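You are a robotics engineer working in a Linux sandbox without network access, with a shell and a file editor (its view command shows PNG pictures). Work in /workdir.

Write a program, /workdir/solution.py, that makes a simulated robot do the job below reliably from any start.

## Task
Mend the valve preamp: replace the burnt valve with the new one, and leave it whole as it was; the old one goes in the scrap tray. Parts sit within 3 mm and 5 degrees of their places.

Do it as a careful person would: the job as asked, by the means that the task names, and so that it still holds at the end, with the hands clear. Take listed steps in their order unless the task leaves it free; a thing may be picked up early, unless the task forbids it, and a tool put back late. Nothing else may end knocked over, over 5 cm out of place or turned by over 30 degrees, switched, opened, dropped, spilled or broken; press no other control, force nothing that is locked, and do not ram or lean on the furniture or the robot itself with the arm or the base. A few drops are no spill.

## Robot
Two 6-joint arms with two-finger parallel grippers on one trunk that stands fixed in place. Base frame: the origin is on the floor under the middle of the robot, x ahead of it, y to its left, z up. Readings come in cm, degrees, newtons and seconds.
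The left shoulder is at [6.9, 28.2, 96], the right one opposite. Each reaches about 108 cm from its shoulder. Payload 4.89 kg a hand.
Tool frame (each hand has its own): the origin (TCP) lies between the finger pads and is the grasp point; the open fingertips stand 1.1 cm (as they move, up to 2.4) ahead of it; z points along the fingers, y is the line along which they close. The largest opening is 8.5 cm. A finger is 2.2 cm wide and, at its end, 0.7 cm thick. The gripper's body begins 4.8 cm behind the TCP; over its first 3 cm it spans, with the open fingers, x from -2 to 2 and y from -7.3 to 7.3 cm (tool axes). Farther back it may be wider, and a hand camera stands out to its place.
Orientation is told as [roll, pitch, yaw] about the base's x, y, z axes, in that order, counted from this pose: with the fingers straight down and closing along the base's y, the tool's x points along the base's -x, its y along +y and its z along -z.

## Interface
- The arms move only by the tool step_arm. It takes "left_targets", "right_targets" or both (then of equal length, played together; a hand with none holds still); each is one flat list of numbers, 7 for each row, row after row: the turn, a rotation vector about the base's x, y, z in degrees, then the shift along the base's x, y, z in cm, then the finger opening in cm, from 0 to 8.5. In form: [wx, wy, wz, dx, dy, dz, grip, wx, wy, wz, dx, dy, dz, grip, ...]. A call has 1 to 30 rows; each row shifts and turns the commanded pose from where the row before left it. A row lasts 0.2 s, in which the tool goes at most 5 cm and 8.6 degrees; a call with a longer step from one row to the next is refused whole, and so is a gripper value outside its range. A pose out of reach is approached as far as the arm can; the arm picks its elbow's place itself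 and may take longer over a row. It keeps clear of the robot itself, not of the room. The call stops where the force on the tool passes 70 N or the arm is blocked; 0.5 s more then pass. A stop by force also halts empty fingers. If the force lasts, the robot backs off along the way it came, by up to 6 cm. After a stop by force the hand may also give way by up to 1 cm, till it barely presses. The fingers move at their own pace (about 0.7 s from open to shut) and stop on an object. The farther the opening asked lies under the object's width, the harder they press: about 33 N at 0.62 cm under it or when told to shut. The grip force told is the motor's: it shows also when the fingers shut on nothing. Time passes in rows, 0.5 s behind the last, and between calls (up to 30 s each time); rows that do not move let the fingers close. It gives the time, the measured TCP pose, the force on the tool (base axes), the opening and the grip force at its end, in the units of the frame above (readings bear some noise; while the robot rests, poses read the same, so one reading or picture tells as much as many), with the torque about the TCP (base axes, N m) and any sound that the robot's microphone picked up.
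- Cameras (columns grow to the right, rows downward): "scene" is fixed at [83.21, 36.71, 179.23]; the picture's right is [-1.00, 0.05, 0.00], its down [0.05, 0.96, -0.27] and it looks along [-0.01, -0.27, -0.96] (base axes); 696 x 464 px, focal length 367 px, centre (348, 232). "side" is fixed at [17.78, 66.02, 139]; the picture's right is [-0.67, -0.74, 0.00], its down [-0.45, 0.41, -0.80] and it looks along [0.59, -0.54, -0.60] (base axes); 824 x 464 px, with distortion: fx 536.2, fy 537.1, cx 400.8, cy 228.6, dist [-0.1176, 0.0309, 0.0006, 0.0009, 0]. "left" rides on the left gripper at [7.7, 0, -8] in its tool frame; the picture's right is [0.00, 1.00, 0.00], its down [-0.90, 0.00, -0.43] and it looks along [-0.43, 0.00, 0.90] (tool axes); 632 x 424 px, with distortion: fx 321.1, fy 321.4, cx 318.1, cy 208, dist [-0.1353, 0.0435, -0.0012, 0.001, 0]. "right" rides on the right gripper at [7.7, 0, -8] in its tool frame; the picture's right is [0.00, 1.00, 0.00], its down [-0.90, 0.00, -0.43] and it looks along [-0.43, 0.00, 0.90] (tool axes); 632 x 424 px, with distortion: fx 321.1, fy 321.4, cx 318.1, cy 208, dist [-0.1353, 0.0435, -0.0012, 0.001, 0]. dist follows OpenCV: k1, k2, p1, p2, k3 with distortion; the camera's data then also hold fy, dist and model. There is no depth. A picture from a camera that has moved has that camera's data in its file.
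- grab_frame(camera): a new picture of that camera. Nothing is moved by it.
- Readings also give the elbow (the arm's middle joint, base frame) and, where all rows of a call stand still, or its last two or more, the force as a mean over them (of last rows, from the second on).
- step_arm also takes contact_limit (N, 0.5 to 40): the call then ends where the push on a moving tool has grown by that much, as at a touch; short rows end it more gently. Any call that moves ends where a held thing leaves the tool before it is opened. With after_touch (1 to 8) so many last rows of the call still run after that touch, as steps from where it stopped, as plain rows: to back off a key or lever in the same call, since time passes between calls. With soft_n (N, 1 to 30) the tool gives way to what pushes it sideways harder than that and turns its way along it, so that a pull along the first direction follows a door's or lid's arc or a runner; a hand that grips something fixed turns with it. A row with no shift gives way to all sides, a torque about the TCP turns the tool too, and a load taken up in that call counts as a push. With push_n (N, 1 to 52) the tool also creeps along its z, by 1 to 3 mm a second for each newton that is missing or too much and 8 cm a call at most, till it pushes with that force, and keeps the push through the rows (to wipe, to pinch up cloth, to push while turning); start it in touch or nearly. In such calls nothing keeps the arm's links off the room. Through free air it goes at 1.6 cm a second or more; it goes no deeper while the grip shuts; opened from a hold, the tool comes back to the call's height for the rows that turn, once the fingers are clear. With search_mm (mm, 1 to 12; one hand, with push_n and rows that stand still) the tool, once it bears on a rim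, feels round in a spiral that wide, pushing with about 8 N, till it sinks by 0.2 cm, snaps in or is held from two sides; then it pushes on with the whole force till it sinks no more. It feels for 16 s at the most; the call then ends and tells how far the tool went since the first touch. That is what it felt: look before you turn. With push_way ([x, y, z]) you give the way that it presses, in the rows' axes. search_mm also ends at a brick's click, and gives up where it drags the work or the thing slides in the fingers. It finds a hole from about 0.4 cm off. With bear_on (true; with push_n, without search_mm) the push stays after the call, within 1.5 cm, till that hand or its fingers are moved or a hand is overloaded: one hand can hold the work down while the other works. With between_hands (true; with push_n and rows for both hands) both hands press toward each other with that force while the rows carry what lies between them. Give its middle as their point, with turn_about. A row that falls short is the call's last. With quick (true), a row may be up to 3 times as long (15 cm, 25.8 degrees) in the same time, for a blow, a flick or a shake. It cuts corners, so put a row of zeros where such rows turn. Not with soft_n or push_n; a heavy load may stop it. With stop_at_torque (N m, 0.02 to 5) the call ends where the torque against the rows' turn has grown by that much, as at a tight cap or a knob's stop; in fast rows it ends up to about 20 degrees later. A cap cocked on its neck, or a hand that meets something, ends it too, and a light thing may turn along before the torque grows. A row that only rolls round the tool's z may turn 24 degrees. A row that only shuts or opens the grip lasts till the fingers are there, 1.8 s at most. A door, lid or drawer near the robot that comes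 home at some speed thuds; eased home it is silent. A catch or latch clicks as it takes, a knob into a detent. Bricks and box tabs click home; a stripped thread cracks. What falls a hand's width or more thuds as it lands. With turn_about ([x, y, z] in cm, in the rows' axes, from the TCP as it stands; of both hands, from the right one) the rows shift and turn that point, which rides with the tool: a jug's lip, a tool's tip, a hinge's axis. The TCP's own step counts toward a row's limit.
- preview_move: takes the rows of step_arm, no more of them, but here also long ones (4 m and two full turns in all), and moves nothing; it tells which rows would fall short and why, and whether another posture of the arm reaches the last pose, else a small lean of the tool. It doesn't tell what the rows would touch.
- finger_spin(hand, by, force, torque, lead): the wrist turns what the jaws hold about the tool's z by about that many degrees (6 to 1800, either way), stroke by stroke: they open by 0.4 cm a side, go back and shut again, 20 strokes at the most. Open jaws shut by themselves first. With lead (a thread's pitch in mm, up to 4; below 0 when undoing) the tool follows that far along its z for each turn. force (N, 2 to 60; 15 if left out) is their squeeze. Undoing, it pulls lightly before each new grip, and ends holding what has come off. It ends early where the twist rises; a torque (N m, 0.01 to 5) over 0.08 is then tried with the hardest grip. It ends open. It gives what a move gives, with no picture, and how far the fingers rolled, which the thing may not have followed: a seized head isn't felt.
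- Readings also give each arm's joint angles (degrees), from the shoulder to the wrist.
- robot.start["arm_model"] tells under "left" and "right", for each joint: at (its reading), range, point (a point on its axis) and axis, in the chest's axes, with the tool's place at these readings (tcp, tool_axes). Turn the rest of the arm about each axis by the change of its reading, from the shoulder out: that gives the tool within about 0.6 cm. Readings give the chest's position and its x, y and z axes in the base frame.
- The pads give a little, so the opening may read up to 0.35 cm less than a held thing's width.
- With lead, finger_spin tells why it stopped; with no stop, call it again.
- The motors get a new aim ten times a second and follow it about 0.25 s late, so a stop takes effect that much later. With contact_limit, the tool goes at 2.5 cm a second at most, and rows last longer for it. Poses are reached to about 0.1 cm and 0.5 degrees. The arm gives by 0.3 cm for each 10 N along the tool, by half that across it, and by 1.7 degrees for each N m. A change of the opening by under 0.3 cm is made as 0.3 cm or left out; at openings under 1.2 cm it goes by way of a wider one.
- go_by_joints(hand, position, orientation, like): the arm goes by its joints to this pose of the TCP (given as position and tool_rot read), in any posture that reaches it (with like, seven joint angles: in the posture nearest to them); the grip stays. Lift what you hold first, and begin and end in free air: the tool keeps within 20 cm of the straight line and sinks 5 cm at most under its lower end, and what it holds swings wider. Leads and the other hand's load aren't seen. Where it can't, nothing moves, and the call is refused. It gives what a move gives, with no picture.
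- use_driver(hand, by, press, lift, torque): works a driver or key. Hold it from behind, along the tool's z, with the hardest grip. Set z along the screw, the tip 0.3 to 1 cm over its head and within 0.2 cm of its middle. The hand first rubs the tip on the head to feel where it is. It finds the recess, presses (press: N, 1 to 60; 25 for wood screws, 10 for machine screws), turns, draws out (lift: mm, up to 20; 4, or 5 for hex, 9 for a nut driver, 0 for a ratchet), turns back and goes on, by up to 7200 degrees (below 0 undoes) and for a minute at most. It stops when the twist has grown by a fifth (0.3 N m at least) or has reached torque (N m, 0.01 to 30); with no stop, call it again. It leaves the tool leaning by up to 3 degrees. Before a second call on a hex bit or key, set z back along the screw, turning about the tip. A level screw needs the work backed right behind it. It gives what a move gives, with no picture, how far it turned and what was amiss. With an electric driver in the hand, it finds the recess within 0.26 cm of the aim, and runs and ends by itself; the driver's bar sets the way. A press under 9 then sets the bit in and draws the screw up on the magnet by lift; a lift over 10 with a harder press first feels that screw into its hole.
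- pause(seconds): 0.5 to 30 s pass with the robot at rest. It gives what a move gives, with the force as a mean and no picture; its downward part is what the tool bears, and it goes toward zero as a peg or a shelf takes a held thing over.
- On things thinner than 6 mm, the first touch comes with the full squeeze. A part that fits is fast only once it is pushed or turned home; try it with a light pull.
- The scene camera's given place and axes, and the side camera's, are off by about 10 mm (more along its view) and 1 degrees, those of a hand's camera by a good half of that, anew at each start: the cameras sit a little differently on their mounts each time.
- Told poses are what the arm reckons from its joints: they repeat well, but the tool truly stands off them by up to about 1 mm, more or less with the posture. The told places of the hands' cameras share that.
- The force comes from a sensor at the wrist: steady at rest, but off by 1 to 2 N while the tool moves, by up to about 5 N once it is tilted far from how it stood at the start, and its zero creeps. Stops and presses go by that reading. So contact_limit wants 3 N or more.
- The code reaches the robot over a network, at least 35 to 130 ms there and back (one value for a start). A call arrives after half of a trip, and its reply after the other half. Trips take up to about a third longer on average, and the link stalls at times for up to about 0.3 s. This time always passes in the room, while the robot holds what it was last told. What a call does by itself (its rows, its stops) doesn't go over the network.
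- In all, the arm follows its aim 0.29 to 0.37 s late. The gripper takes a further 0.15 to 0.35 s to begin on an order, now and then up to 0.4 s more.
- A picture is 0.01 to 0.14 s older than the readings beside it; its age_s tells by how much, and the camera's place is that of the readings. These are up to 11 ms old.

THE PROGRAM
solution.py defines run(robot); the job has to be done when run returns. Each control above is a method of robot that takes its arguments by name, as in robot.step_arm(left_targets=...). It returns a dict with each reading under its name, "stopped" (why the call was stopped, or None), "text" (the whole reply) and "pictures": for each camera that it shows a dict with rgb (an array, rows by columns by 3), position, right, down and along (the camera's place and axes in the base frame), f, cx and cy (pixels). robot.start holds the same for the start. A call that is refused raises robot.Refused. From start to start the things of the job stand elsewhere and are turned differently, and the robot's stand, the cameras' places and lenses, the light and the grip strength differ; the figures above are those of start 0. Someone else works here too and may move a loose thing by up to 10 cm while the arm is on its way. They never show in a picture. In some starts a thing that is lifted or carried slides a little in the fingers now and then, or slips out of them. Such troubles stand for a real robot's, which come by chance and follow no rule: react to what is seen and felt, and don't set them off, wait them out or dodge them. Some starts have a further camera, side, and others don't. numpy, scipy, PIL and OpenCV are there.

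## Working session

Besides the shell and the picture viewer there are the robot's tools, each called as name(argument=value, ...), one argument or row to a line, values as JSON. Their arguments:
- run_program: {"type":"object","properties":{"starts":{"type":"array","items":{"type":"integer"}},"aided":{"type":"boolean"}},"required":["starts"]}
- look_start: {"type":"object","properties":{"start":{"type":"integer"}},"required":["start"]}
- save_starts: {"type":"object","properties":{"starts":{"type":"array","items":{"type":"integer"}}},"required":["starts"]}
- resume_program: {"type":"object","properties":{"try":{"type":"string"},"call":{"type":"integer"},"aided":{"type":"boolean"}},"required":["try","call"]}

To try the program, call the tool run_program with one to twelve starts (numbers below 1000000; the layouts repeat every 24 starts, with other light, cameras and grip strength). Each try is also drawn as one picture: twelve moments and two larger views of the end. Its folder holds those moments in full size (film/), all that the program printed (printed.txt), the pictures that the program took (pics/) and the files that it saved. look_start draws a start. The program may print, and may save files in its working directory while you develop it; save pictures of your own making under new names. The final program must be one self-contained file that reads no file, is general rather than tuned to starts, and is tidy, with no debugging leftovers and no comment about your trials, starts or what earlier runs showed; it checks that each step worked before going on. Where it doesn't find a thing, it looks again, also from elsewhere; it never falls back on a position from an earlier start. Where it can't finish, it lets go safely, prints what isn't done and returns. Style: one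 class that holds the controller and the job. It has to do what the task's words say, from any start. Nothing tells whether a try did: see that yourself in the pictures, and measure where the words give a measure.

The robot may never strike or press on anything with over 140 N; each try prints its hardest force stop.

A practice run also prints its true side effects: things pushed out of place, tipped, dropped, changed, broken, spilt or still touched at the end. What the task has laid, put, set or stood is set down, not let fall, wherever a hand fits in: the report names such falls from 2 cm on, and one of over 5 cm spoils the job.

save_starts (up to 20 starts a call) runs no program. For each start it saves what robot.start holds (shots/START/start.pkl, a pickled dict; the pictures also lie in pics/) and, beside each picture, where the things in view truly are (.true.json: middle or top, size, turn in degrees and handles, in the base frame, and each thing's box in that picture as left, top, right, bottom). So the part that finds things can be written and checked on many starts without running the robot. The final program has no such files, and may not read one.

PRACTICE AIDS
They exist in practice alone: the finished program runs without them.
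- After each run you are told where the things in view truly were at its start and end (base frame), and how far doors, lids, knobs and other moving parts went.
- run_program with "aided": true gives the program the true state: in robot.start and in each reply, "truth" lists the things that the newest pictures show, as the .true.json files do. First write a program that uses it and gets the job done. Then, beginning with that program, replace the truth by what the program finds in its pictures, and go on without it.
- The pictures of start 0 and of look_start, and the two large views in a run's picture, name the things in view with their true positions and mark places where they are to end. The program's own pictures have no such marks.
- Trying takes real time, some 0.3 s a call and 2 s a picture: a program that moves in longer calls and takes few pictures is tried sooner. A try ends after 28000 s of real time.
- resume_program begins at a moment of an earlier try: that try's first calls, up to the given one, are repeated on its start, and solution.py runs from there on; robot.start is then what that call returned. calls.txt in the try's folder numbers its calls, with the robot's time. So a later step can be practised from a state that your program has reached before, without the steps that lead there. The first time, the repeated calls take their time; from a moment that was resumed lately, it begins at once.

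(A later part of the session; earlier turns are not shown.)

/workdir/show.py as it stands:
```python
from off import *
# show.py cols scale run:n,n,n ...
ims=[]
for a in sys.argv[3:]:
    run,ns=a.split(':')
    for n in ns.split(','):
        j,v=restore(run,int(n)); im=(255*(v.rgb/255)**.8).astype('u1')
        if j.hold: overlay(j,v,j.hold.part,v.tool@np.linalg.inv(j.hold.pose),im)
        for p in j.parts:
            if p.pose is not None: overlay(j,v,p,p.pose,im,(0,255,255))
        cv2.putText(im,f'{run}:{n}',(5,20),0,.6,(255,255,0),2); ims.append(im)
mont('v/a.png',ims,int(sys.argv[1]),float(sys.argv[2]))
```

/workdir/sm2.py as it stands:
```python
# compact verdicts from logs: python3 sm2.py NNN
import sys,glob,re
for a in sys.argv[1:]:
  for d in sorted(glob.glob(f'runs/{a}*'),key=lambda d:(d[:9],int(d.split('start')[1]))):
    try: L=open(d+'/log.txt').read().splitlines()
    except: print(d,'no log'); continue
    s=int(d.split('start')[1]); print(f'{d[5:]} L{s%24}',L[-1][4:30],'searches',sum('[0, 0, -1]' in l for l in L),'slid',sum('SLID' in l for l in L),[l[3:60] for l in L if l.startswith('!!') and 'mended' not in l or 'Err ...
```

run_program(
  starts=[145,156,157,158,159,160,161,162,163,164,165,166],
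  aided=true,
)

```text
start 145: the program ran to its end; ended at 599 s after 262 calls; force stops 0; side effects: none; picture: runs/040_start145/film.png
truly, at the start (base frame, cm): clear valve middle [87.0, 13.8, 79.0], turned -90.0 degrees; clear valve middle [87.0, 9.0, 79.0], turned -90.0 degrees; new valve middle [92.7, -10.3, 72.0], turned -54.0 degrees; valve shield middle [87.0, 13.8, 79.1], turned -90.0 degrees; valve shield middle [87.0, 9.0, 79.1], turned -90.0 degrees; valve shield middle [87.0, 4.2, 79.1], turned -90.0 degrees; valve cage middle [87.0, 9.0, 79.7], turned -90.0 degrees; burnt valve middle [87.0, 4.2, 79.0], turned -90.0 degrees; scrap tray top [82.0, -12.5, 71.4], turned -90.0 degrees; leaflet middle [88.2, 41.9, 80.4], turned -74.0 degrees; valve preamp middle [90.0, 9.0, 75.9], turned -90.0 degrees
truly, at the end (base frame, cm): clear valve middle [87.0, 13.8, 79.0], turned -90.0 degrees; clear valve middle [87.0, 9.0, 79.0], turned -90.0 degrees; new valve middle [87.0, 4.2, 79.0], turned -179.0 degrees; valve shield middle [87.0, 13.8, 79.1], turned -90.0 degrees; valve shield middle [87.0, 9.0, 79.1], turned -90.0 degrees; valve shield middle [87.0, 4.2, 79.1], turned -94.0 degrees; valve cage middle [87.0, 9.0, 79.7], turned -90.0 degrees; burnt valve middle [82.0, -12.7, 72.4], turned -151.0 degrees; scrap tray top [82.0, -12.5, 71.4], turned -90.0 degrees
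truly, parts that move: test button slides from 0 (shut) to 2 (open) mm: -0 at the start, -0 to -0 on the way, -0 at the end; ctrl key slides from 0 (shut) to 2 (open) mm: -0 at the start, -0 to -0 on the way, -0 at the end
The preamp is mended.

start 156: the program ran to its end; ended at 543 s after 240 calls; force stops 0; side effects: none; picture: runs/040_start156/film.png
truly, at the start (base frame, cm): clear valve middle [87.0, 8.8, 79.0], turned -90.0 degrees; clear valve middle [87.0, 4.0, 79.0], turned -90.0 degrees; new valve middle [79.3, 8.5, 72.0], turned -108.0 degrees; valve shield middle [87.0, 8.8, 79.1], turned -90.0 degrees; valve shield middle [87.0, 4.0, 79.1], turned -90.0 degrees; valve shield middle [87.0, -0.8, 79.1], turned -90.0 degrees; valve cage middle [87.0, 4.0, 79.7], turned -90.0 degrees; burnt valve middle [87.0, -0.8, 79.0], turned -90.0 degrees; scrap tray top [82.0, -17.5, 71.4], turned -90.0 degrees; leaflet middle [86.2, 40.7, 80.4], turned -69.0 degrees
truly, at the end (base frame, cm): clear valve middle [87.0, 8.8, 79.0], turned -90.0 degrees; clear valve middle [87.0, 4.0, 79.0], turned -90.0 degrees; new valve middle [87.0, -0.8, 79.0], turned -162.0 degrees; valve shield middle [87.0, 8.8, 79.1], turned -90.0 degrees; valve shield middle [87.0, 4.0, 79.1], turned -90.0 degrees; valve shield middle [87.0, -0.8, 79.1], turned -79.0 degrees; valve cage middle [87.0, 4.0, 79.7], turned -90.0 degrees; burnt valve middle [82.0, -17.5, 72.4], turned -15.0 degrees; scrap tray top [82.0, -17.5, 71.4], turned -90.0 degrees
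truly, parts that move: test button slides from 0 (shut) to 2 (open) mm: -0 at the start, -0 to -0 on the way, -0 at the end; ctrl key slides from 0 (shut) to 2 (open) mm: -0 at the start, -0 to -0 on the way, -0 at the end; fn key slides from 0 (shut) to 2 (open) mm: -0 at the start, -0 to -0 on the way, -0 at the end; low c piano key turns from 0 (shut) to 4 (open) degrees: -0 at the start, -0 to -0 on the way, -0 at the end; shift key slides from 0 (shut) to 2 (open) mm: -0 at the start, -0 to -0 on the way, -0 at the end
The preamp is mended.

start 157: the program ran to its end; ended at 510 s after 240 calls; force stops 0; side effects: none; picture: runs/040_start157/film.png
truly, at the start (base frame, cm): new valve middle [70.1, 10.1, 72.0], turned -19.0 degrees; valve shield middle [77.0, 23.8, 79.1], turned -90.0 degrees; valve shield middle [77.0, 19.0, 79.1], turned -90.0 degrees; valve shield middle [77.0, 14.2, 79.1], turned -90.0 degrees; valve cage middle [77.0, 19.0, 79.7], turned -90.0 degrees; scrap tray top [72.0, -2.5, 71.4], turned -90.0 degrees; leaflet middle [81.7, 51.9, 80.4], turned -90.0 degrees; scrap tray middle [72.0, -2.5, 72.3], turned -90.0 degrees; valve holder middle [83.5, -0.5, 71.7], turned -90.0 degrees
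truly, at the end (base frame, cm): clear valve middle [77.0, 23.8, 79.0], turned -90.0 degrees; clear valve middle [77.0, 19.0, 79.0], turned -90.0 degrees; new valve middle [77.0, 14.2, 79.0], turned -178.0 degrees; valve shield middle [77.0, 23.8, 79.1], turned -90.0 degrees; valve shield middle [77.0, 19.0, 79.1], turned -90.0 degrees; valve shield middle [77.0, 14.2, 79.1], turned -92.0 degrees; valve cage middle [77.0, 19.0, 79.7], turned -90.0 degrees; burnt valve middle [72.0, -2.5, 72.4], turned -30.0 degrees; scrap tray top [72.0, -2.5, 71.4], turned -90.0 degrees; leaflet middle [81.7, 51.9, 80.4], turned -90.0 degrees
truly, parts that move: test button slides from 0 (shut) to 2 (open) mm: -0 at the start, -0 to -0 on the way, -0 at the end; low c piano key turns from 0 (shut) to 4 (open) degrees: -0 at the start, -0 to -0 on the way, -0 at the end; low d piano key turns from 0 (shut) to 4 (open) degrees: -0 at the start, -0 to -0 on the way, -0 at the end
The preamp is mended.

start 158: the program ran to its end; ended at 553 s after 246 calls; force stops 0; side effects: none; picture: runs/040_start158/film.png
truly, at the start (base frame, cm): clear valve middle [82.0, 13.8, 79.0], turned -90.0 degrees; clear valve middle [82.0, 9.0, 79.0], turned -90.0 degrees; new valve middle [91.7, -16.7, 72.1], turned -123.0 degrees; valve shield middle [82.0, 13.8, 79.1], turned -90.0 degrees; valve shield middle [82.0, 9.0, 79.1], turned -90.0 degrees; valve shield middle [82.0, 4.2, 79.1], turned -90.0 degrees; valve cage middle [82.0, 9.0, 79.7], turned -90.0 degrees; burnt valve middle [82.0, 4.2, 79.0], turned -90.0 degrees; scrap tray top [77.0, -12.5, 71.4], turned -90.0 degrees; scrap tray middle [77.0, -12.5, 72.3], turned -90.0 degrees; valve holder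 middle [88.2, -10.8, 71.7], turned -97.0 degrees; leaflet middle [81.0, 43.2, 80.4], turned -68.0 degrees; valve preamp middle [85.0, 9.0, 75.9], turned -90.0 degrees; felt cleaning block middle [101.0, -20.0, 72.6], turned -78.0 degrees
truly, at the end (base frame, cm): clear valve middle [82.0, 13.8, 79.0], turned -90.0 degrees; clear valve middle [82.0, 9.0, 79.0], turned -90.0 degrees; new valve middle [82.0, 4.2, 79.0], turned -36.0 degrees; valve shield middle [82.0, 13.8, 79.1], turned -90.0 degrees; valve shield middle [82.0, 9.0, 79.1], turned -90.0 degrees; valve shield middle [82.0, 4.2, 79.1], turned -92.0 degrees; valve cage middle [82.0, 9.0, 79.7], turned -90.0 degrees; burnt valve middle [77.0, -12.5, 72.4], turned -15.0 degrees; scrap tray top [77.0, -12.5, 71.4], turned -90.0 degrees; leaflet middle [81.0, 43.2, 80.4], turned -68.0 degrees
truly, parts that move: test button slides from 0 (shut) to 2 (open) mm: -0 at the start, -0 to -0 on the way, -0 at the end; shift key slides from 0 (shut) to 2 (open) mm: -0 at the start, -0 to -0 on the way, -0 at the end; low c piano key turns from 0 (shut) to 4 (open) degrees: -0 at the start, -0 to -0 on the way, -0 at the end; ctrl key slides from 0 (shut) to 2 (open) mm: -0 at the start, -0 to -0 on the way, -0 at the end; fn key slides from 0 (shut) to 2 (open) mm: -0 at the start, -0 to -0 on the way, -0 at the end
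The preamp is mended.

start 159: the program ran to its end; ended at 565 s after 249 calls; force stops 0; side effects: none; picture: runs/040_start159/film.png
truly, at the start (base frame, cm): clear valve middle [82.0, 13.8, 79.0], turned -90.0 degrees; clear valve middle [82.0, 9.0, 79.0], turned -90.0 degrees; new valve middle [74.6, 11.2, 72.0], turned 34.0 degrees; valve shield middle [82.0, 13.8, 79.1], turned -90.0 degrees; valve shield middle [82.0, 9.0, 79.1], turned -90.0 degrees; valve shield middle [82.0, 4.2, 79.1], turned -90.0 degrees; valve cage middle [82.0, 9.0, 79.7], turned -90.0 degrees; burnt valve middle [82.0, 4.2, 79.0], turned -90.0 degrees; scrap tray top [77.0, -12.5, 71.4], turned -90.0 degrees; leaflet middle [81.7, 42.0, 80.4], turned -70.0 degrees
truly, at the end (base frame, cm): clear valve middle [82.0, 13.8, 79.0], turned -90.0 degrees; clear valve middle [82.0, 9.0, 79.0], turned -90.0 degrees; new valve middle [82.0, 4.2, 79.0], turned -149.0 degrees; valve shield middle [82.0, 13.8, 79.1], turned -90.0 degrees; valve shield middle [82.0, 9.0, 79.1], turned -90.0 degrees; valve shield middle [82.0, 4.2, 79.1], turned -92.0 degrees; valve cage middle [82.0, 9.0, 79.7], turned -90.0 degrees; burnt valve middle [76.9, -12.7, 72.4], turned -15.0 degrees; scrap tray top [77.0, -12.5, 71.4], turned -90.0 degrees; leaflet middle [81.7, 42.0, 80.4], turned -70.0 degrees
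truly, parts that move: test button slides from 0 (shut) to 2 (open) mm: -0 at the start, -0 to -0 on the way, -0 at the end; ctrl key slides from 0 (shut) to 2 (open) mm: -0 at the start, -0 to -0 on the way, -0 at the end; fn key slides from 0 (shut) to 2 (open) mm: -0 at the start, -0 to -0 on the way, -0 at the end; low c piano key turns from 0 (shut) to 4 (open) degrees: -0 at the start, -0 to -0 on the way, -0 at the end
The preamp is mended.

start 160: the program ran to its end; ended at 543 s after 254 calls; force stops 0; side effects: none; picture: runs/040_start160/film.png
truly, at the start (base frame, cm): clear valve middle [87.0, 23.8, 79.0], turned -90.0 degrees; clear valve middle [87.0, 19.0, 79.0], turned -90.0 degrees; new valve middle [96.5, 2.2, 72.0], turned -9.0 degrees; valve shield middle [87.0, 23.8, 79.1], turned -90.0 degrees; valve shield middle [87.0, 19.0, 79.1], turned -90.0 degrees; valve shield middle [87.0, 14.2, 79.1], turned -90.0 degrees; valve cage middle [87.0, 19.0, 79.7], turned -90.0 degrees; burnt valve middle [87.0, 14.2, 79.0], turned -90.0 degrees; scrap tray top [82.0, -2.5, 71.4], turned -90.0 degrees; leaflet middle [86.8, 53.6, 80.4], turned -71.0 degrees; scrap tray middle [82.0, -2.5, 72.3], turned -90.0 degrees
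truly, at the end (base frame, cm): clear valve middle [87.0, 23.8, 79.0], turned -90.0 degrees; clear valve middle [87.0, 19.0, 79.0], turned -90.0 degrees; new valve middle [87.0, 14.2, 79.0], turned -134.0 degrees; valve shield middle [87.0, 23.8, 79.1], turned -90.0 degrees; valve shield middle [87.0, 19.0, 79.1], turned -90.0 degrees; valve shield middle [87.0, 14.2, 79.1], turned -102.0 degrees; valve cage middle [87.0, 19.0, 79.7], turned -90.0 degrees; burnt valve middle [82.0, -2.5, 72.4], turned 15.0 degrees; scrap tray top [82.0, -2.5, 71.4], turned -90.0 degrees
truly, parts that move: test button slides from 0 (shut) to 2 (open) mm: -0 at the start, -0 to -0 on the way, -0 at the end
The preamp is mended.

start 161: the program ran to its end; ended at 556 s after 234 calls; force stops 0; side effects: none; picture: runs/040_start161/film.png
truly, at the start (base frame, cm): clear valve middle [82.0, 13.8, 79.0], turned -90.0 degrees; clear valve middle [82.0, 9.0, 79.0], turned -90.0 degrees; new valve middle [73.6, 8.1, 72.0], turned -96.0 degrees; valve shield middle [82.0, 13.8, 79.1], turned -90.0 degrees; valve shield middle [82.0, 9.0, 79.1], turned -90.0 degrees; valve shield middle [82.0, 4.2, 79.1], turned -90.0 degrees; valve cage middle [82.0, 9.0, 79.7], turned -90.0 degrees; burnt valve middle [82.0, 4.2, 79.0], turned -90.0 degrees; scrap tray top [77.0, -12.5, 71.4], turned -90.0 degrees; scrap tray middle [77.0, -12.5, 72.3], turned -90.0 degrees; leaflet middle [80.8, 44.0, 80.4], turned -70.0 degrees; valve holder middle [88.5, -10.5, 71.7], turned -90.0 degrees
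truly, at the end (base frame, cm): clear valve middle [82.0, 13.8, 79.0], turned -90.0 degrees; clear valve middle [82.0, 9.0, 79.0], turned -90.0 degrees; new valve middle [82.0, 4.2, 79.0], turned -167.0 degrees; valve shield middle [82.0, 13.8, 79.1], turned -90.0 degrees; valve shield middle [82.0, 9.0, 79.1], turned -90.0 degrees; valve shield middle [82.0, 4.2, 79.1], turned -92.0 degrees; valve cage middle [82.0, 9.0, 79.7], turned -90.0 degrees; burnt valve middle [77.0, -12.5, 72.4], turned -15.0 degrees; scrap tray top [77.0, -12.5, 71.4], turned -90.0 degrees; leaflet middle [80.8, 44.0, 80.4], turned -70.0 degrees
truly, parts that move: test button slides from 0 (shut) to 2 (open) mm: -0 at the start, -0 to -0 on the way, -0 at the end; ctrl key slides from 0 (shut) to 2 (open) mm: -0 at the start, -0 to -0 on the way, -0 at the end; fn key slides from 0 (shut) to 2 (open) mm: -0 at the start, -0 to -0 on the way, -0 at the end; low c piano key turns from 0 (shut) to 4 (open) degrees: -0 at the start, -0 to -0 on the way, -0 at the end
The preamp is mended.

start 162: the program ran to its end; ended at 541 s after 248 calls; force stops 0; side effects: none; picture: runs/040_start162/film.png
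truly, at the start (base frame, cm): clear valve middle [82.0, 23.8, 79.0], turned -90.0 degrees; clear valve middle [82.0, 19.0, 79.0], turned -90.0 degrees; new valve middle [75.3, 6.8, 72.0], turned -138.0 degrees; valve shield middle [82.0, 23.8, 79.1], turned -90.0 degrees; valve shield middle [82.0, 19.0, 79.1], turned -90.0 degrees; valve shield middle [82.0, 14.2, 79.1], turned -90.0 degrees; valve cage middle [82.0, 19.0, 79.7], turned -90.0 degrees; burnt valve middle [82.0, 14.2, 79.0], turned -90.0 degrees; scrap tray top [78.5, -0.9, 71.4], turned 0.0 degrees; leaflet middle [81.8, 51.6, 80.4], turned -68.0 degrees; scrap tray middle [78.5, -0.9, 72.3], turned 0.0 degrees; valve holder middle [88.5, -0.5, 71.7], turned -90.0 degrees
truly, at the end (base frame, cm): clear valve middle [82.0, 23.8, 79.0], turned -90.0 degrees; clear valve middle [82.0, 19.0, 79.0], turned -90.0 degrees; new valve middle [82.0, 14.2, 79.0], turned -108.0 degrees; valve shield middle [82.0, 23.8, 79.1], turned -90.0 degrees; valve shield middle [82.0, 19.0, 79.1], turned -90.0 degrees; valve shield middle [82.0, 14.2, 79.1], turned -90.0 degrees; valve cage middle [82.0, 19.0, 79.7], turned -90.0 degrees; burnt valve middle [78.4, -0.9, 72.4], turned 76.0 degrees; scrap tray top [78.5, -0.9, 71.4], turned 0.0 degrees; leaflet middle [81.8, 51.6, 80.4], turned -68.0 degrees
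truly, parts that move: test button slides from 0 (shut) to 2 (open) mm: -0 at the start, -0 to -0 on the way, -0 at the end; ctrl key slides from 0 (shut) to 2 (open) mm: -0 at the start, -0 to -0 on the way, -0 at the end
The preamp is mended.

start 163: the program ran to its end; ended at 598 s after 270 calls; force stops 0; side effects: none; picture: runs/040_start163/film.png
truly, at the start (base frame, cm): clear valve middle [87.0, 18.8, 79.0], turned -90.0 degrees; clear valve middle [87.0, 14.0, 79.0], turned -90.0 degrees; new valve middle [96.0, -13.2, 72.0], turned 87.0 degrees; valve shield middle [87.0, 18.8, 79.1], turned -90.0 degrees; valve shield middle [87.0, 14.0, 79.1], turned -90.0 degrees; valve shield middle [87.0, 9.2, 79.1], turned -90.0 degrees; valve cage middle [87.0, 14.0, 79.7], turned -90.0 degrees; burnt valve middle [87.0, 9.2, 79.0], turned -90.0 degrees; scrap tray top [82.0, -7.5, 71.4], turned -90.0 degrees; leaflet middle [86.7, 45.5, 80.4], turned -70.0 degrees
truly, at the end (base frame, cm): clear valve middle [87.0, 18.8, 79.0], turned -90.0 degrees; clear valve middle [87.0, 14.0, 79.0], turned -90.0 degrees; new valve middle [87.0, 9.2, 79.0], turned -132.0 degrees; valve shield middle [87.0, 18.8, 79.1], turned -90.0 degrees; valve shield middle [87.0, 14.0, 79.1], turned -90.0 degrees; valve shield middle [87.0, 9.2, 79.1], turned -96.0 degrees; valve cage middle [87.0, 14.0, 79.7], turned -90.0 degrees; burnt valve middle [82.1, -7.6, 72.4], turned -150.0 degrees; scrap tray top [82.0, -7.5, 71.4], turned -90.0 degrees
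truly, parts that move: test button slides from 0 (shut) to 2 (open) mm: -0 at the start, -0 to -0 on the way, -0 at the end; ctrl key slides from 0 (shut) to 2 (open) mm: -0 at the start, -0 to -0 on the way, -0 at the end; shift key slides from 0 (shut) to 2 (open) mm: -0 at the start, -0 to -0 on the way, -0 at the end; low c piano key turns from 0 (shut) to 4 (open) degrees: -0 at the start, -0 to -0 on the way, -0 at the end; caps key slides from 0 (shut) to 2 (open) mm: -0 at the start, -0 to -0 on the way, -0 at the end; low d piano key turns from 0 (shut) to 4 (open) degrees: -0 at the start, -0 to -0 on the way, -0 at the end; low c sharp piano key turns from 0 (shut) to 4 (open) degrees: -0 at the start, -0 to -0 on the way, -0 at the end
new valve: no hand can get at it
The preamp is mended.

start 164: the program ran to its end; ended at 545 s after 245 calls; force stops 0; side effects: none; picture: runs/040_start164/film.png
truly, at the start (base frame, cm): clear valve middle [77.0, 8.8, 79.0], turned -90.0 degrees; clear valve middle [77.0, 4.0, 79.0], turned -90.0 degrees; new valve middle [86.9, -18.5, 72.0], turned -28.0 degrees; valve shield middle [77.0, 8.8, 79.1], turned -90.0 degrees; valve shield middle [77.0, 4.0, 79.1], turned -90.0 degrees; valve shield middle [77.0, -0.8, 79.1], turned -90.0 degrees; valve cage middle [77.0, 4.0, 79.7], turned -90.0 degrees; burnt valve middle [77.0, -0.8, 79.0], turned -90.0 degrees; scrap tray top [72.0, -17.5, 71.4], turned -90.0 degrees; scrap tray middle [72.0, -17.5, 72.3], turned -90.0 degrees; leaflet middle [77.0, 39.5, 80.4], turned -70.0 degrees; valve holder middle [85.2, -13.2, 71.7], turned -105.0 degrees; valve preamp middle [80.0, 4.0, 75.9], turned -90.0 degrees
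truly, at the end (base frame, cm): clear valve middle [77.0, 8.8, 79.0], turned -90.0 degrees; clear valve middle [77.0, 4.0, 79.0], turned -90.0 degrees; new valve middle [77.0, -0.8, 79.0], turned -133.0 degrees; valve shield middle [77.0, 8.8, 79.1], turned -90.0 degrees; valve shield middle [77.0, 4.0, 79.1], turned -90.0 degrees; valve shield middle [77.0, -0.8, 79.1], turned -91.0 degrees; valve cage middle [77.0, 4.0, 79.7], turned -90.0 degrees; burnt valve middle [71.9, -17.7, 72.4], turned -16.0 degrees; scrap tray top [72.0, -17.5, 71.4], turned -90.0 degrees; leaflet middle [77.0, 39.5, 80.4], turned -70.0 degrees
truly, parts that move: test button slides from 0 (shut) to 2 (open) mm: -0 at the start, -0 to -0 on the way, -0 at the end; ctrl key slides from 0 (shut) to 2 (open) mm: -0 at the start, -0 to -0 on the way, -0 at the end; fn key slides from 0 (shut) to 2 (open) mm: -0 at the start, -0 to -0 on the way, -0 at the end
The preamp is mended.

start 165: the program ran to its end; ended at 529 s after 244 calls; force stops 0; side effects: none; picture: runs/040_start165/film.png
truly, at the start (base frame, cm): new valve middle [71.9, -8.6, 72.0], turned -34.0 degrees; valve shield middle [78.3, 11.9, 79.1], turned -135.0 degrees; valve shield middle [75.0, 8.5, 79.1], turned -135.0 degrees; valve shield middle [71.6, 5.1, 79.1], turned -135.0 degrees; valve cage middle [75.0, 8.5, 79.7], turned -135.0 degrees; burnt valve middle [71.6, 5.1, 79.0], turned -135.0 degrees; scrap tray top [57.7, -2.3, 71.4], turned -25.0 degrees; felt cleaning block middle [67.9, -25.4, 72.6], turned -123.0 degrees; test button middle [79.0, -17.5, 74.6], slid to -0.0 (shut 0.0, open 0.2); valve holder middle [65.8, -9.9, 71.7], turned -135.0 degrees; cord tester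 middle [80.3, -18.7, 72.6], turned -135.0 degrees; ctrl key middle [57.7, -47.3, 71.8], slid to -0.0 (shut 0.0, open 0.2); scrap tray middle [57.7, -2.3, 72.3], turned -25.0 degrees; shift key middle [58.9, -49.1, 72.0], slid to -0.0 (shut 0.0, open 0.2); caps key middle [60.9, -49.9, 72.1], slid to -0.0 (shut 0.0, open 0.2); fn key middle [56.3, -49.3, 71.8], slid to -0.0 (shut 0.0, open 0.2)
truly, at the end (base frame, cm): clear valve middle [78.3, 11.9, 79.0], turned -135.0 degrees; clear valve middle [75.0, 8.5, 79.0], turned -135.0 degrees; new valve middle [71.6, 5.1, 79.0], turned 142.0 degrees; valve shield middle [78.3, 11.9, 79.1], turned -135.0 degrees; valve shield middle [75.0, 8.5, 79.1], turned -135.0 degrees; valve shield middle [71.6, 5.1, 79.1], turned -133.0 degrees; valve cage middle [75.0, 8.5, 79.7], turned -135.0 degrees; burnt valve middle [57.5, -2.3, 72.4], turned -101.0 degrees; scrap tray top [57.7, -2.3, 71.4], turned -25.0 degrees; low c sharp piano key middle [47.2, -51.5, 73.9], turned to -0.0 degrees (shut 0.0, open 4.0); caps key middle [60.9, -49.9, 72.1], slid to -0.0 (shut 0.0, open 0.2); shift key middle [58.9, -49.1, 72.0], slid to -0.0 (shut 0.0, open 0.2); letter a key middle [59.3, -52.1, 72.1], slid to -0.0 (shut 0.0, open 0.2); tab key middle [62.7, -50.9, 72.2], slid to -0.0 (shut 0.0, open 0.2); letter q key middle [61.2, -52.9, 72.2], slid to -0.0 (shut 0.0, open 0.2); letter y key middle [57.1, -51.7, 72.0], slid to -0.0 (shut 0.0, open 0.2)
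truly, parts that move: test button slides from 0 (shut) to 2 (open) mm: -0 at the start, -0 to -0 on the way, -0 at the end; ctrl key slides from 0 (shut) to 2 (open) mm: -0 at the start, -0 to -0 on the way, -0 at the end; shift key slides from 0 (shut) to 2 (open) mm: -0 at the start, -0 to -0 on the way, -0 at the end; caps key slides from 0 (shut) to 2 (open) mm: -0 at the start, -0 to -0 on the way, -0 at the end; fn key slides from 0 (shut) to 2 (open) mm: -0 at the start, -0 to -0 on the way, -0 at the end; low c sharp piano key turns from 0 (shut) to 4 (open) degrees: -0 at the start, -0 to -0 on the way, -0 at the end; letter a key slides from 0 (shut) to 2 (open) mm: -0 at the start, -0 to -0 on the way, -0 at the end; tab key slides from 0 (shut) to 2 (open) mm: -0 at the start, -0 to -0 on the way, -0 at the end
The preamp is mended.

start 166: the program ran to its end; ended at 596 s after 274 calls; force stops 0; side effects: none; picture: runs/040_start166/film.png
truly, at the start (base frame, cm): clear valve middle [82.0, 18.8, 79.0], turned -90.0 degrees; clear valve middle [82.0, 14.0, 79.0], turned -90.0 degrees; new valve middle [86.1, -7.7, 72.0], turned 178.0 degrees; valve shield middle [82.0, 18.8, 79.1], turned -90.0 degrees; valve shield middle [82.0, 14.0, 79.1], turned -90.0 degrees; valve shield middle [82.0, 9.2, 79.1], turned -90.0 degrees; valve cage middle [82.0, 14.0, 79.7], turned -90.0 degrees; burnt valve middle [82.0, 9.2, 79.0], turned -90.0 degrees; scrap tray top [77.0, -7.5, 71.4], turned -90.0 degrees; leaflet middle [81.3, 48.6, 80.4], turned -70.0 degrees; valve preamp middle [85.0, 14.0, 75.9], turned -90.0 degrees; scrap tray middle [77.0, -7.5, 72.3], turned -90.0 degrees; plain spare plug middle [100.7, 37.3, 71.4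], turned -96.0 degrees
truly, at the end (base frame, cm): clear valve middle [82.0, 18.8, 79.0], turned -90.0 degrees; clear valve middle [82.0, 14.0, 79.0], turned -90.0 degrees; new valve middle [82.0, 9.2, 79.0], turned -153.0 degrees; valve shield middle [82.0, 18.8, 79.1], turned -90.0 degrees; valve shield middle [82.0, 14.0, 79.1], turned -90.0 degrees; valve shield middle [82.0, 9.2, 79.1], turned -91.0 degrees; valve cage middle [82.0, 14.0, 79.7], turned -90.0 degrees; burnt valve middle [77.1, -7.4, 72.4], turned -15.0 degrees; scrap tray top [77.0, -7.5, 71.4], turned -90.0 degrees; leaflet middle [81.3, 48.6, 80.4], turned -70.0 degrees
truly, parts that move: test button slides from 0 (shut) to 2 (open) mm: -0 at the start, -0 to -0 on the way, -0 at the end; ctrl key slides from 0 (shut) to 2 (open) mm: -0 at the start, -0 to -0 on the way, -0 at the end; low c piano key turns from 0 (shut) to 4 (open) degrees: -0 at the start, -0 to -0 on the way, -0 at the end; fn key slides from 0 (shut) to 2 (open) mm: -0 at the start, -0 to -0 on the way, -0 at the end; low d piano key turns from 0 (shut) to 4 (open) degrees: -0 at the start, -0 to -0 on the way, -0 at the end; low c sharp piano key turns from 0 (shut) to 4 (open) degrees: -0 at the start, -0 to -0 on the way, -0 at the end
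new valve: the fingers did not get round it
The preamp is mended.
```

```bash
cd /workdir && python3 sm2.py 040; python3 t/srch.py 040; for s in 163 166; do grep -A14 -m1 "grip new valve" runs/040_start$s/log.txt | cut -c1-190; echo; done
```

```text
040_start145 L1 t 599.1 calls 262 MB 344 searches 3 slid 0 []
040_start156 L12 t 542.8 calls 240 MB 360 searches 1 slid 1 []
040_start157 L13 t 510.4 calls 240 MB 348 searches 1 slid 0 []
040_start158 L14 t 553.1 calls 246 MB 349 searches 1 slid 0 []
040_start159 L15 t 565.1 calls 249 MB 353 searches 0 slid 1 []
040_start160 L16 t 543.0 calls 254 MB 356 searches 2 slid 0 []
040_start161 L17 t 555.5 calls 234 MB 356 searches 3 slid 0 []
040_start162 L18 t 540.7 calls 248 MB 349 searches 0 slid 1 []
040_start163 L19 t 597.8 calls 270 MB 345 searches 2 slid 0 ['new valve: no hand can get at it']
040_start164 L20 t 544.9 calls 245 MB 362 searches 2 slid 0 []
040_start165 L21 t 528.9 calls 244 MB 353 searches 1 slid 0 []
040_start166 L22 t 596.5 calls 274 MB 364 searches 1 slid 0 ['new valve: the fingers did not get round it']
040_start145 shield ok
     [0.   0.01 0.91] -> [-0.3   0.28  0.9 ] 7 s IN the left : [-0.29, 0.28, -0.02]
     [-0.15  0.04  0.93] -> [-0.21  0.16  0.12] 9 s IN the left : [-0.08, 0.13, -0.81]
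040_start161 shield ok
     [0.01 0.   0.91] -> [-0.33 -0.07  0.89] 8 s IN the left : [-0.33, -0.08, -0.03]
     [-0.1   0.    0.93] -> [-0.15  0.04  0.14] 4 s IN the left : [-0.07, 0.1, -0.78]
040_start163 shield ok
     [-0.02 -0.01  0.91] -> [-0.19  0.34  0.87] 6 s IN the left : [-0.15, 0.34, -0.03]
     [-0.06  0.13  0.91] -> [-0.23  0.18  0.12] 9 s IN the left : [-0.16, 0.05, -0.8]
new valve [9 3]
shield [3 6 3]
cage [10  2]
 grip new valve #123 None 4.6s
 grip new valve #123 None 10.6s
!! new valve: no hand can get at it
 find new valve #123
   measure new valve v28 0.56 False [ 96.1  -13.33  72.08] err [ 0.1  -0.13  0.08] tilt 90/90
   measure new valve v28 0.56 False [ 96.1  -13.33  72.08] err [ 0.1  -0.13  0.08] tilt 90/90
   measure new valve v28 0.56 False [ 96.1  -13.33  72.08] err [ 0.1  -0.13  0.08] tilt 90/90
   measure new valve v28 0.20 False [ 95.91 -11.02  74.03] err [-0.09  2.18  2.03] tilt 0/90
 grip new valve #141 right tilt 70 cam up open 2.9 cost 4.7/13.0 at [ 95.31 -11.73  74.25] 3.1s
 grip new valve #141 right tilt 90 cam up open 3.7 cost 1.4/6.6 at [ 95.88 -13.31  73.92] 3.1s
   confirm new valve v30 0.57 [ 0.03 -0.13  0.  ] err [ 0.13 -0.26  0.08] tilt 90/90
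      #147 t361 r [95.89, -13.44, 73.8] [7.0, 0.1, -92.3] F [-0.1, -0.4, 0.0] w 3.76 6 
      #149 t364 r [95.91, -13.45, 74.02] [6.6, -0.4, -91.8] F [-0.5, -0.2, 1.7] w 2.09 
   hold new valve v31 0.57 0.41 0.42  err [ 0.27 -0.27  0.07] tilt 90/89
   give [ 79.67 -23.86  73.93] tilt 0

 grip new valve #123 right tilt 60 cam up open 2.9 cost 5.9/17.9 at [85.18 -8.42 74.17] 13.6s
 grip new valve #123 right tilt 90 cam down open 3.7 cost 3.5/8.6 at [86.02 -9.79 73.86] 7.3s
   confirm new valve v25 0.54 [-0.02  0.12  0.  ] err [-0.04  0.02  0.01] tilt 90/90
      #129 t313 r [86.14, -9.63, 74.71] [0.2, -0.2, 88.3] F [-0.3, 0.0, 1.7] w 3.67 6 TOUCH
      #130 t314 r [86.17, -9.63, 74.72] [0.4, -0.3, 88.3] F [0.3, 0.3, 1.5] w 3.67 6 TOUCH
!! new valve: the fingers did not get round it
 find new valve #131
   measure new valve v29 0.59 False [86.07 -7.81 72.01] err [-0.03 -0.11  0.01] tilt 90/90
   measure new valve v29 0.59 False [86.07 -7.81 72.01] err [-0.03 -0.11  0.01] tilt 90/90
   measure new valve v29 0.59 False [86.07 -7.81 72.01] err [-0.03 -0.11  0.01] tilt 90/90
   measure new valve v29 0.23 False [86.31 -5.76 73.96] err [0.21 1.94 1.96] tilt 0/90
 grip new valve #148 right tilt 60 cam up open 2.9 cost 5.9/17.9 at [85.18 -8.43 74.17] 4.7s
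 grip new valve #148 right tilt 80 cam down open 3.7 cost 2.4/8.6 at [86.02 -9.5  73.76] 6.9s
   confirm new valve v31 0.58 [-0.01 -0.11  0.  ] err [-0.05 -0.22  0.01] tilt 90/90
      #155 t373 r [86.14, -9.62, 73.75] [-0.8, -10.3, -91.5] F [-0.1, 0.7, 0.6] w 3.71 6 
```

```bash
cd /workdir && ./py show.py 2 1 040_start163:28,30 040_start166:25,31; cat mapv.py
```

```text
from off import *
ims=[]
for run in sys.argv[1:]:
    d=glob.glob(f'runs/{run}*')[0]; M=pickle.load(open(d+'/map.pkl','rb')); j,v=restore(run,len(glob.glob(d+'/v*.pkl'))-1)
    j.map=types.SimpleNamespace(cells=M['corner'][None,None])
    H=M['height'].astype('f4'); h=cv2.applyColorMap((np.sqrt(H/22)*255).clip(0,255).astype('u1'),cv2.COLORMAP_TURBO)[...,::-1].copy()
    h[M['bare']&(H==0)]=150
    g=carry(j.amp,j.ground((0,-8),32,.1,0))[120:560]; o=j.look_up(h,g)
    for p in j.parts:
        q=p.pose if p.pose is not None else p.last
        if q is not None: o[np.abs(distance_to(j.shape(p,q),g+(j.middle(p,q)[2]-j.desk)*Z))<.07]=255
    ims.append(o[::-1,::-1])
mont('v/a.png',ims,min(len(ims),2),1)
```

View /workdir/v/a.png

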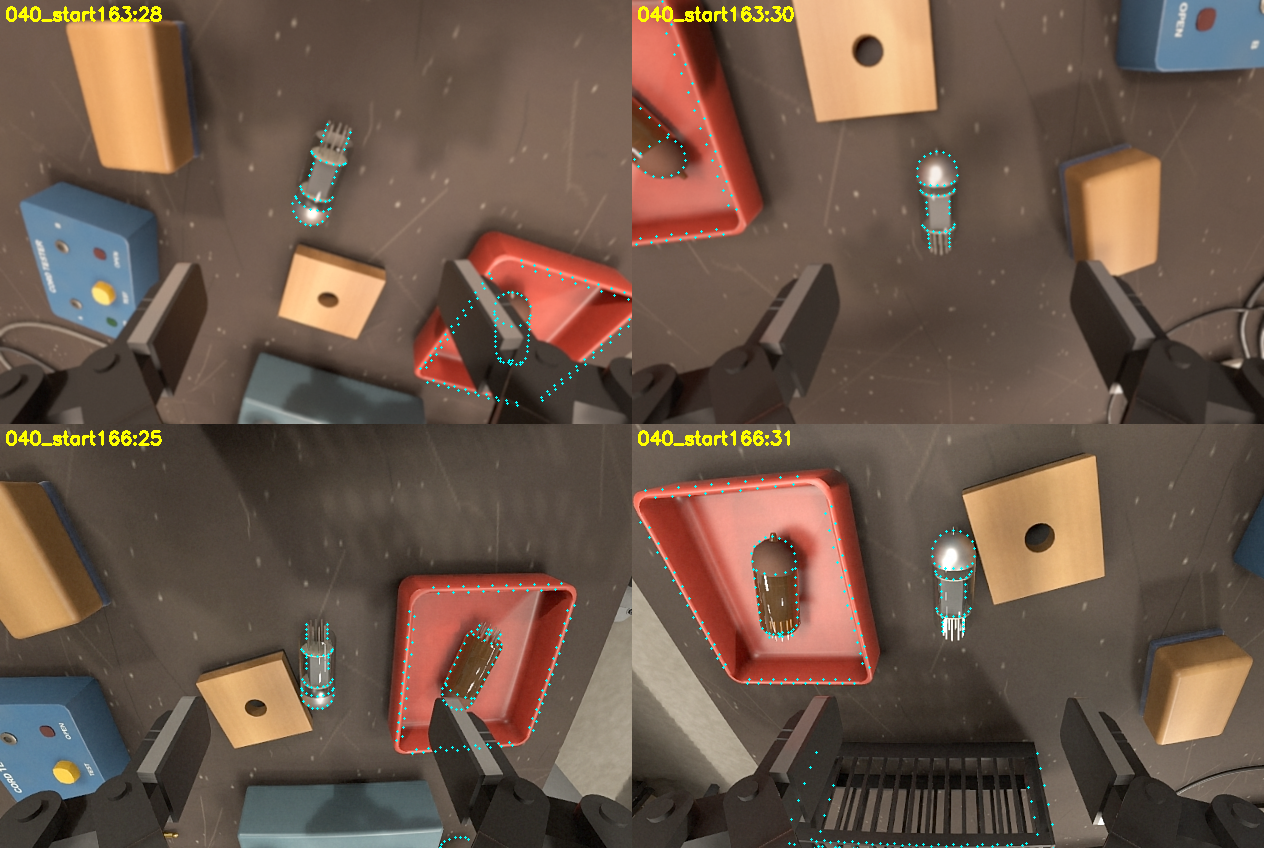

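```bash
cd /workdir && cp -r src src_ok8 && cat src/*.py > solution.py && cp solution.py final_ok8.py && awk 'length>120' solution.py | wc -l && python3 -m py_compile solution.py && grep -nE "open\(|pickle|truth|log\(" solution.py | grep -v "np.log"; diff final_ok7.py solution.py
```

```text
0
1394c1394
<         if score > kept + 0.1:
---
>         if score > kept + np.clip(0.3 * kept, 0.05, 0.1):
1477c1477,1478
<             if "snap" in self.heard or snug and proud < 1:
---
>             dropped_in = 0.65 < -went[2] < 1.3
>             if "snap" in self.heard or (snug or dropped_in) and proud + went[2] < 1:
1480,1482c1481,1484
<                 other_side = shifted(start, -0.12 * unit(went))
<                 self.follow(hand, [shifted(at, 0.3 * Z) for at in (self.tool(hand), other_side)])
<         return False
---
>                 # The feeling stops at the far end of the part's play, so the seat lies a little way back from there.
>                 back = shifted(self.tool(hand), -0.3 * unit(went))
>                 self.follow(hand, [shifted(at, 0.3 * Z) for at in (self.tool(hand), back)])
>         return self.tool(hand)[2, 3] < rest + 0.2
```

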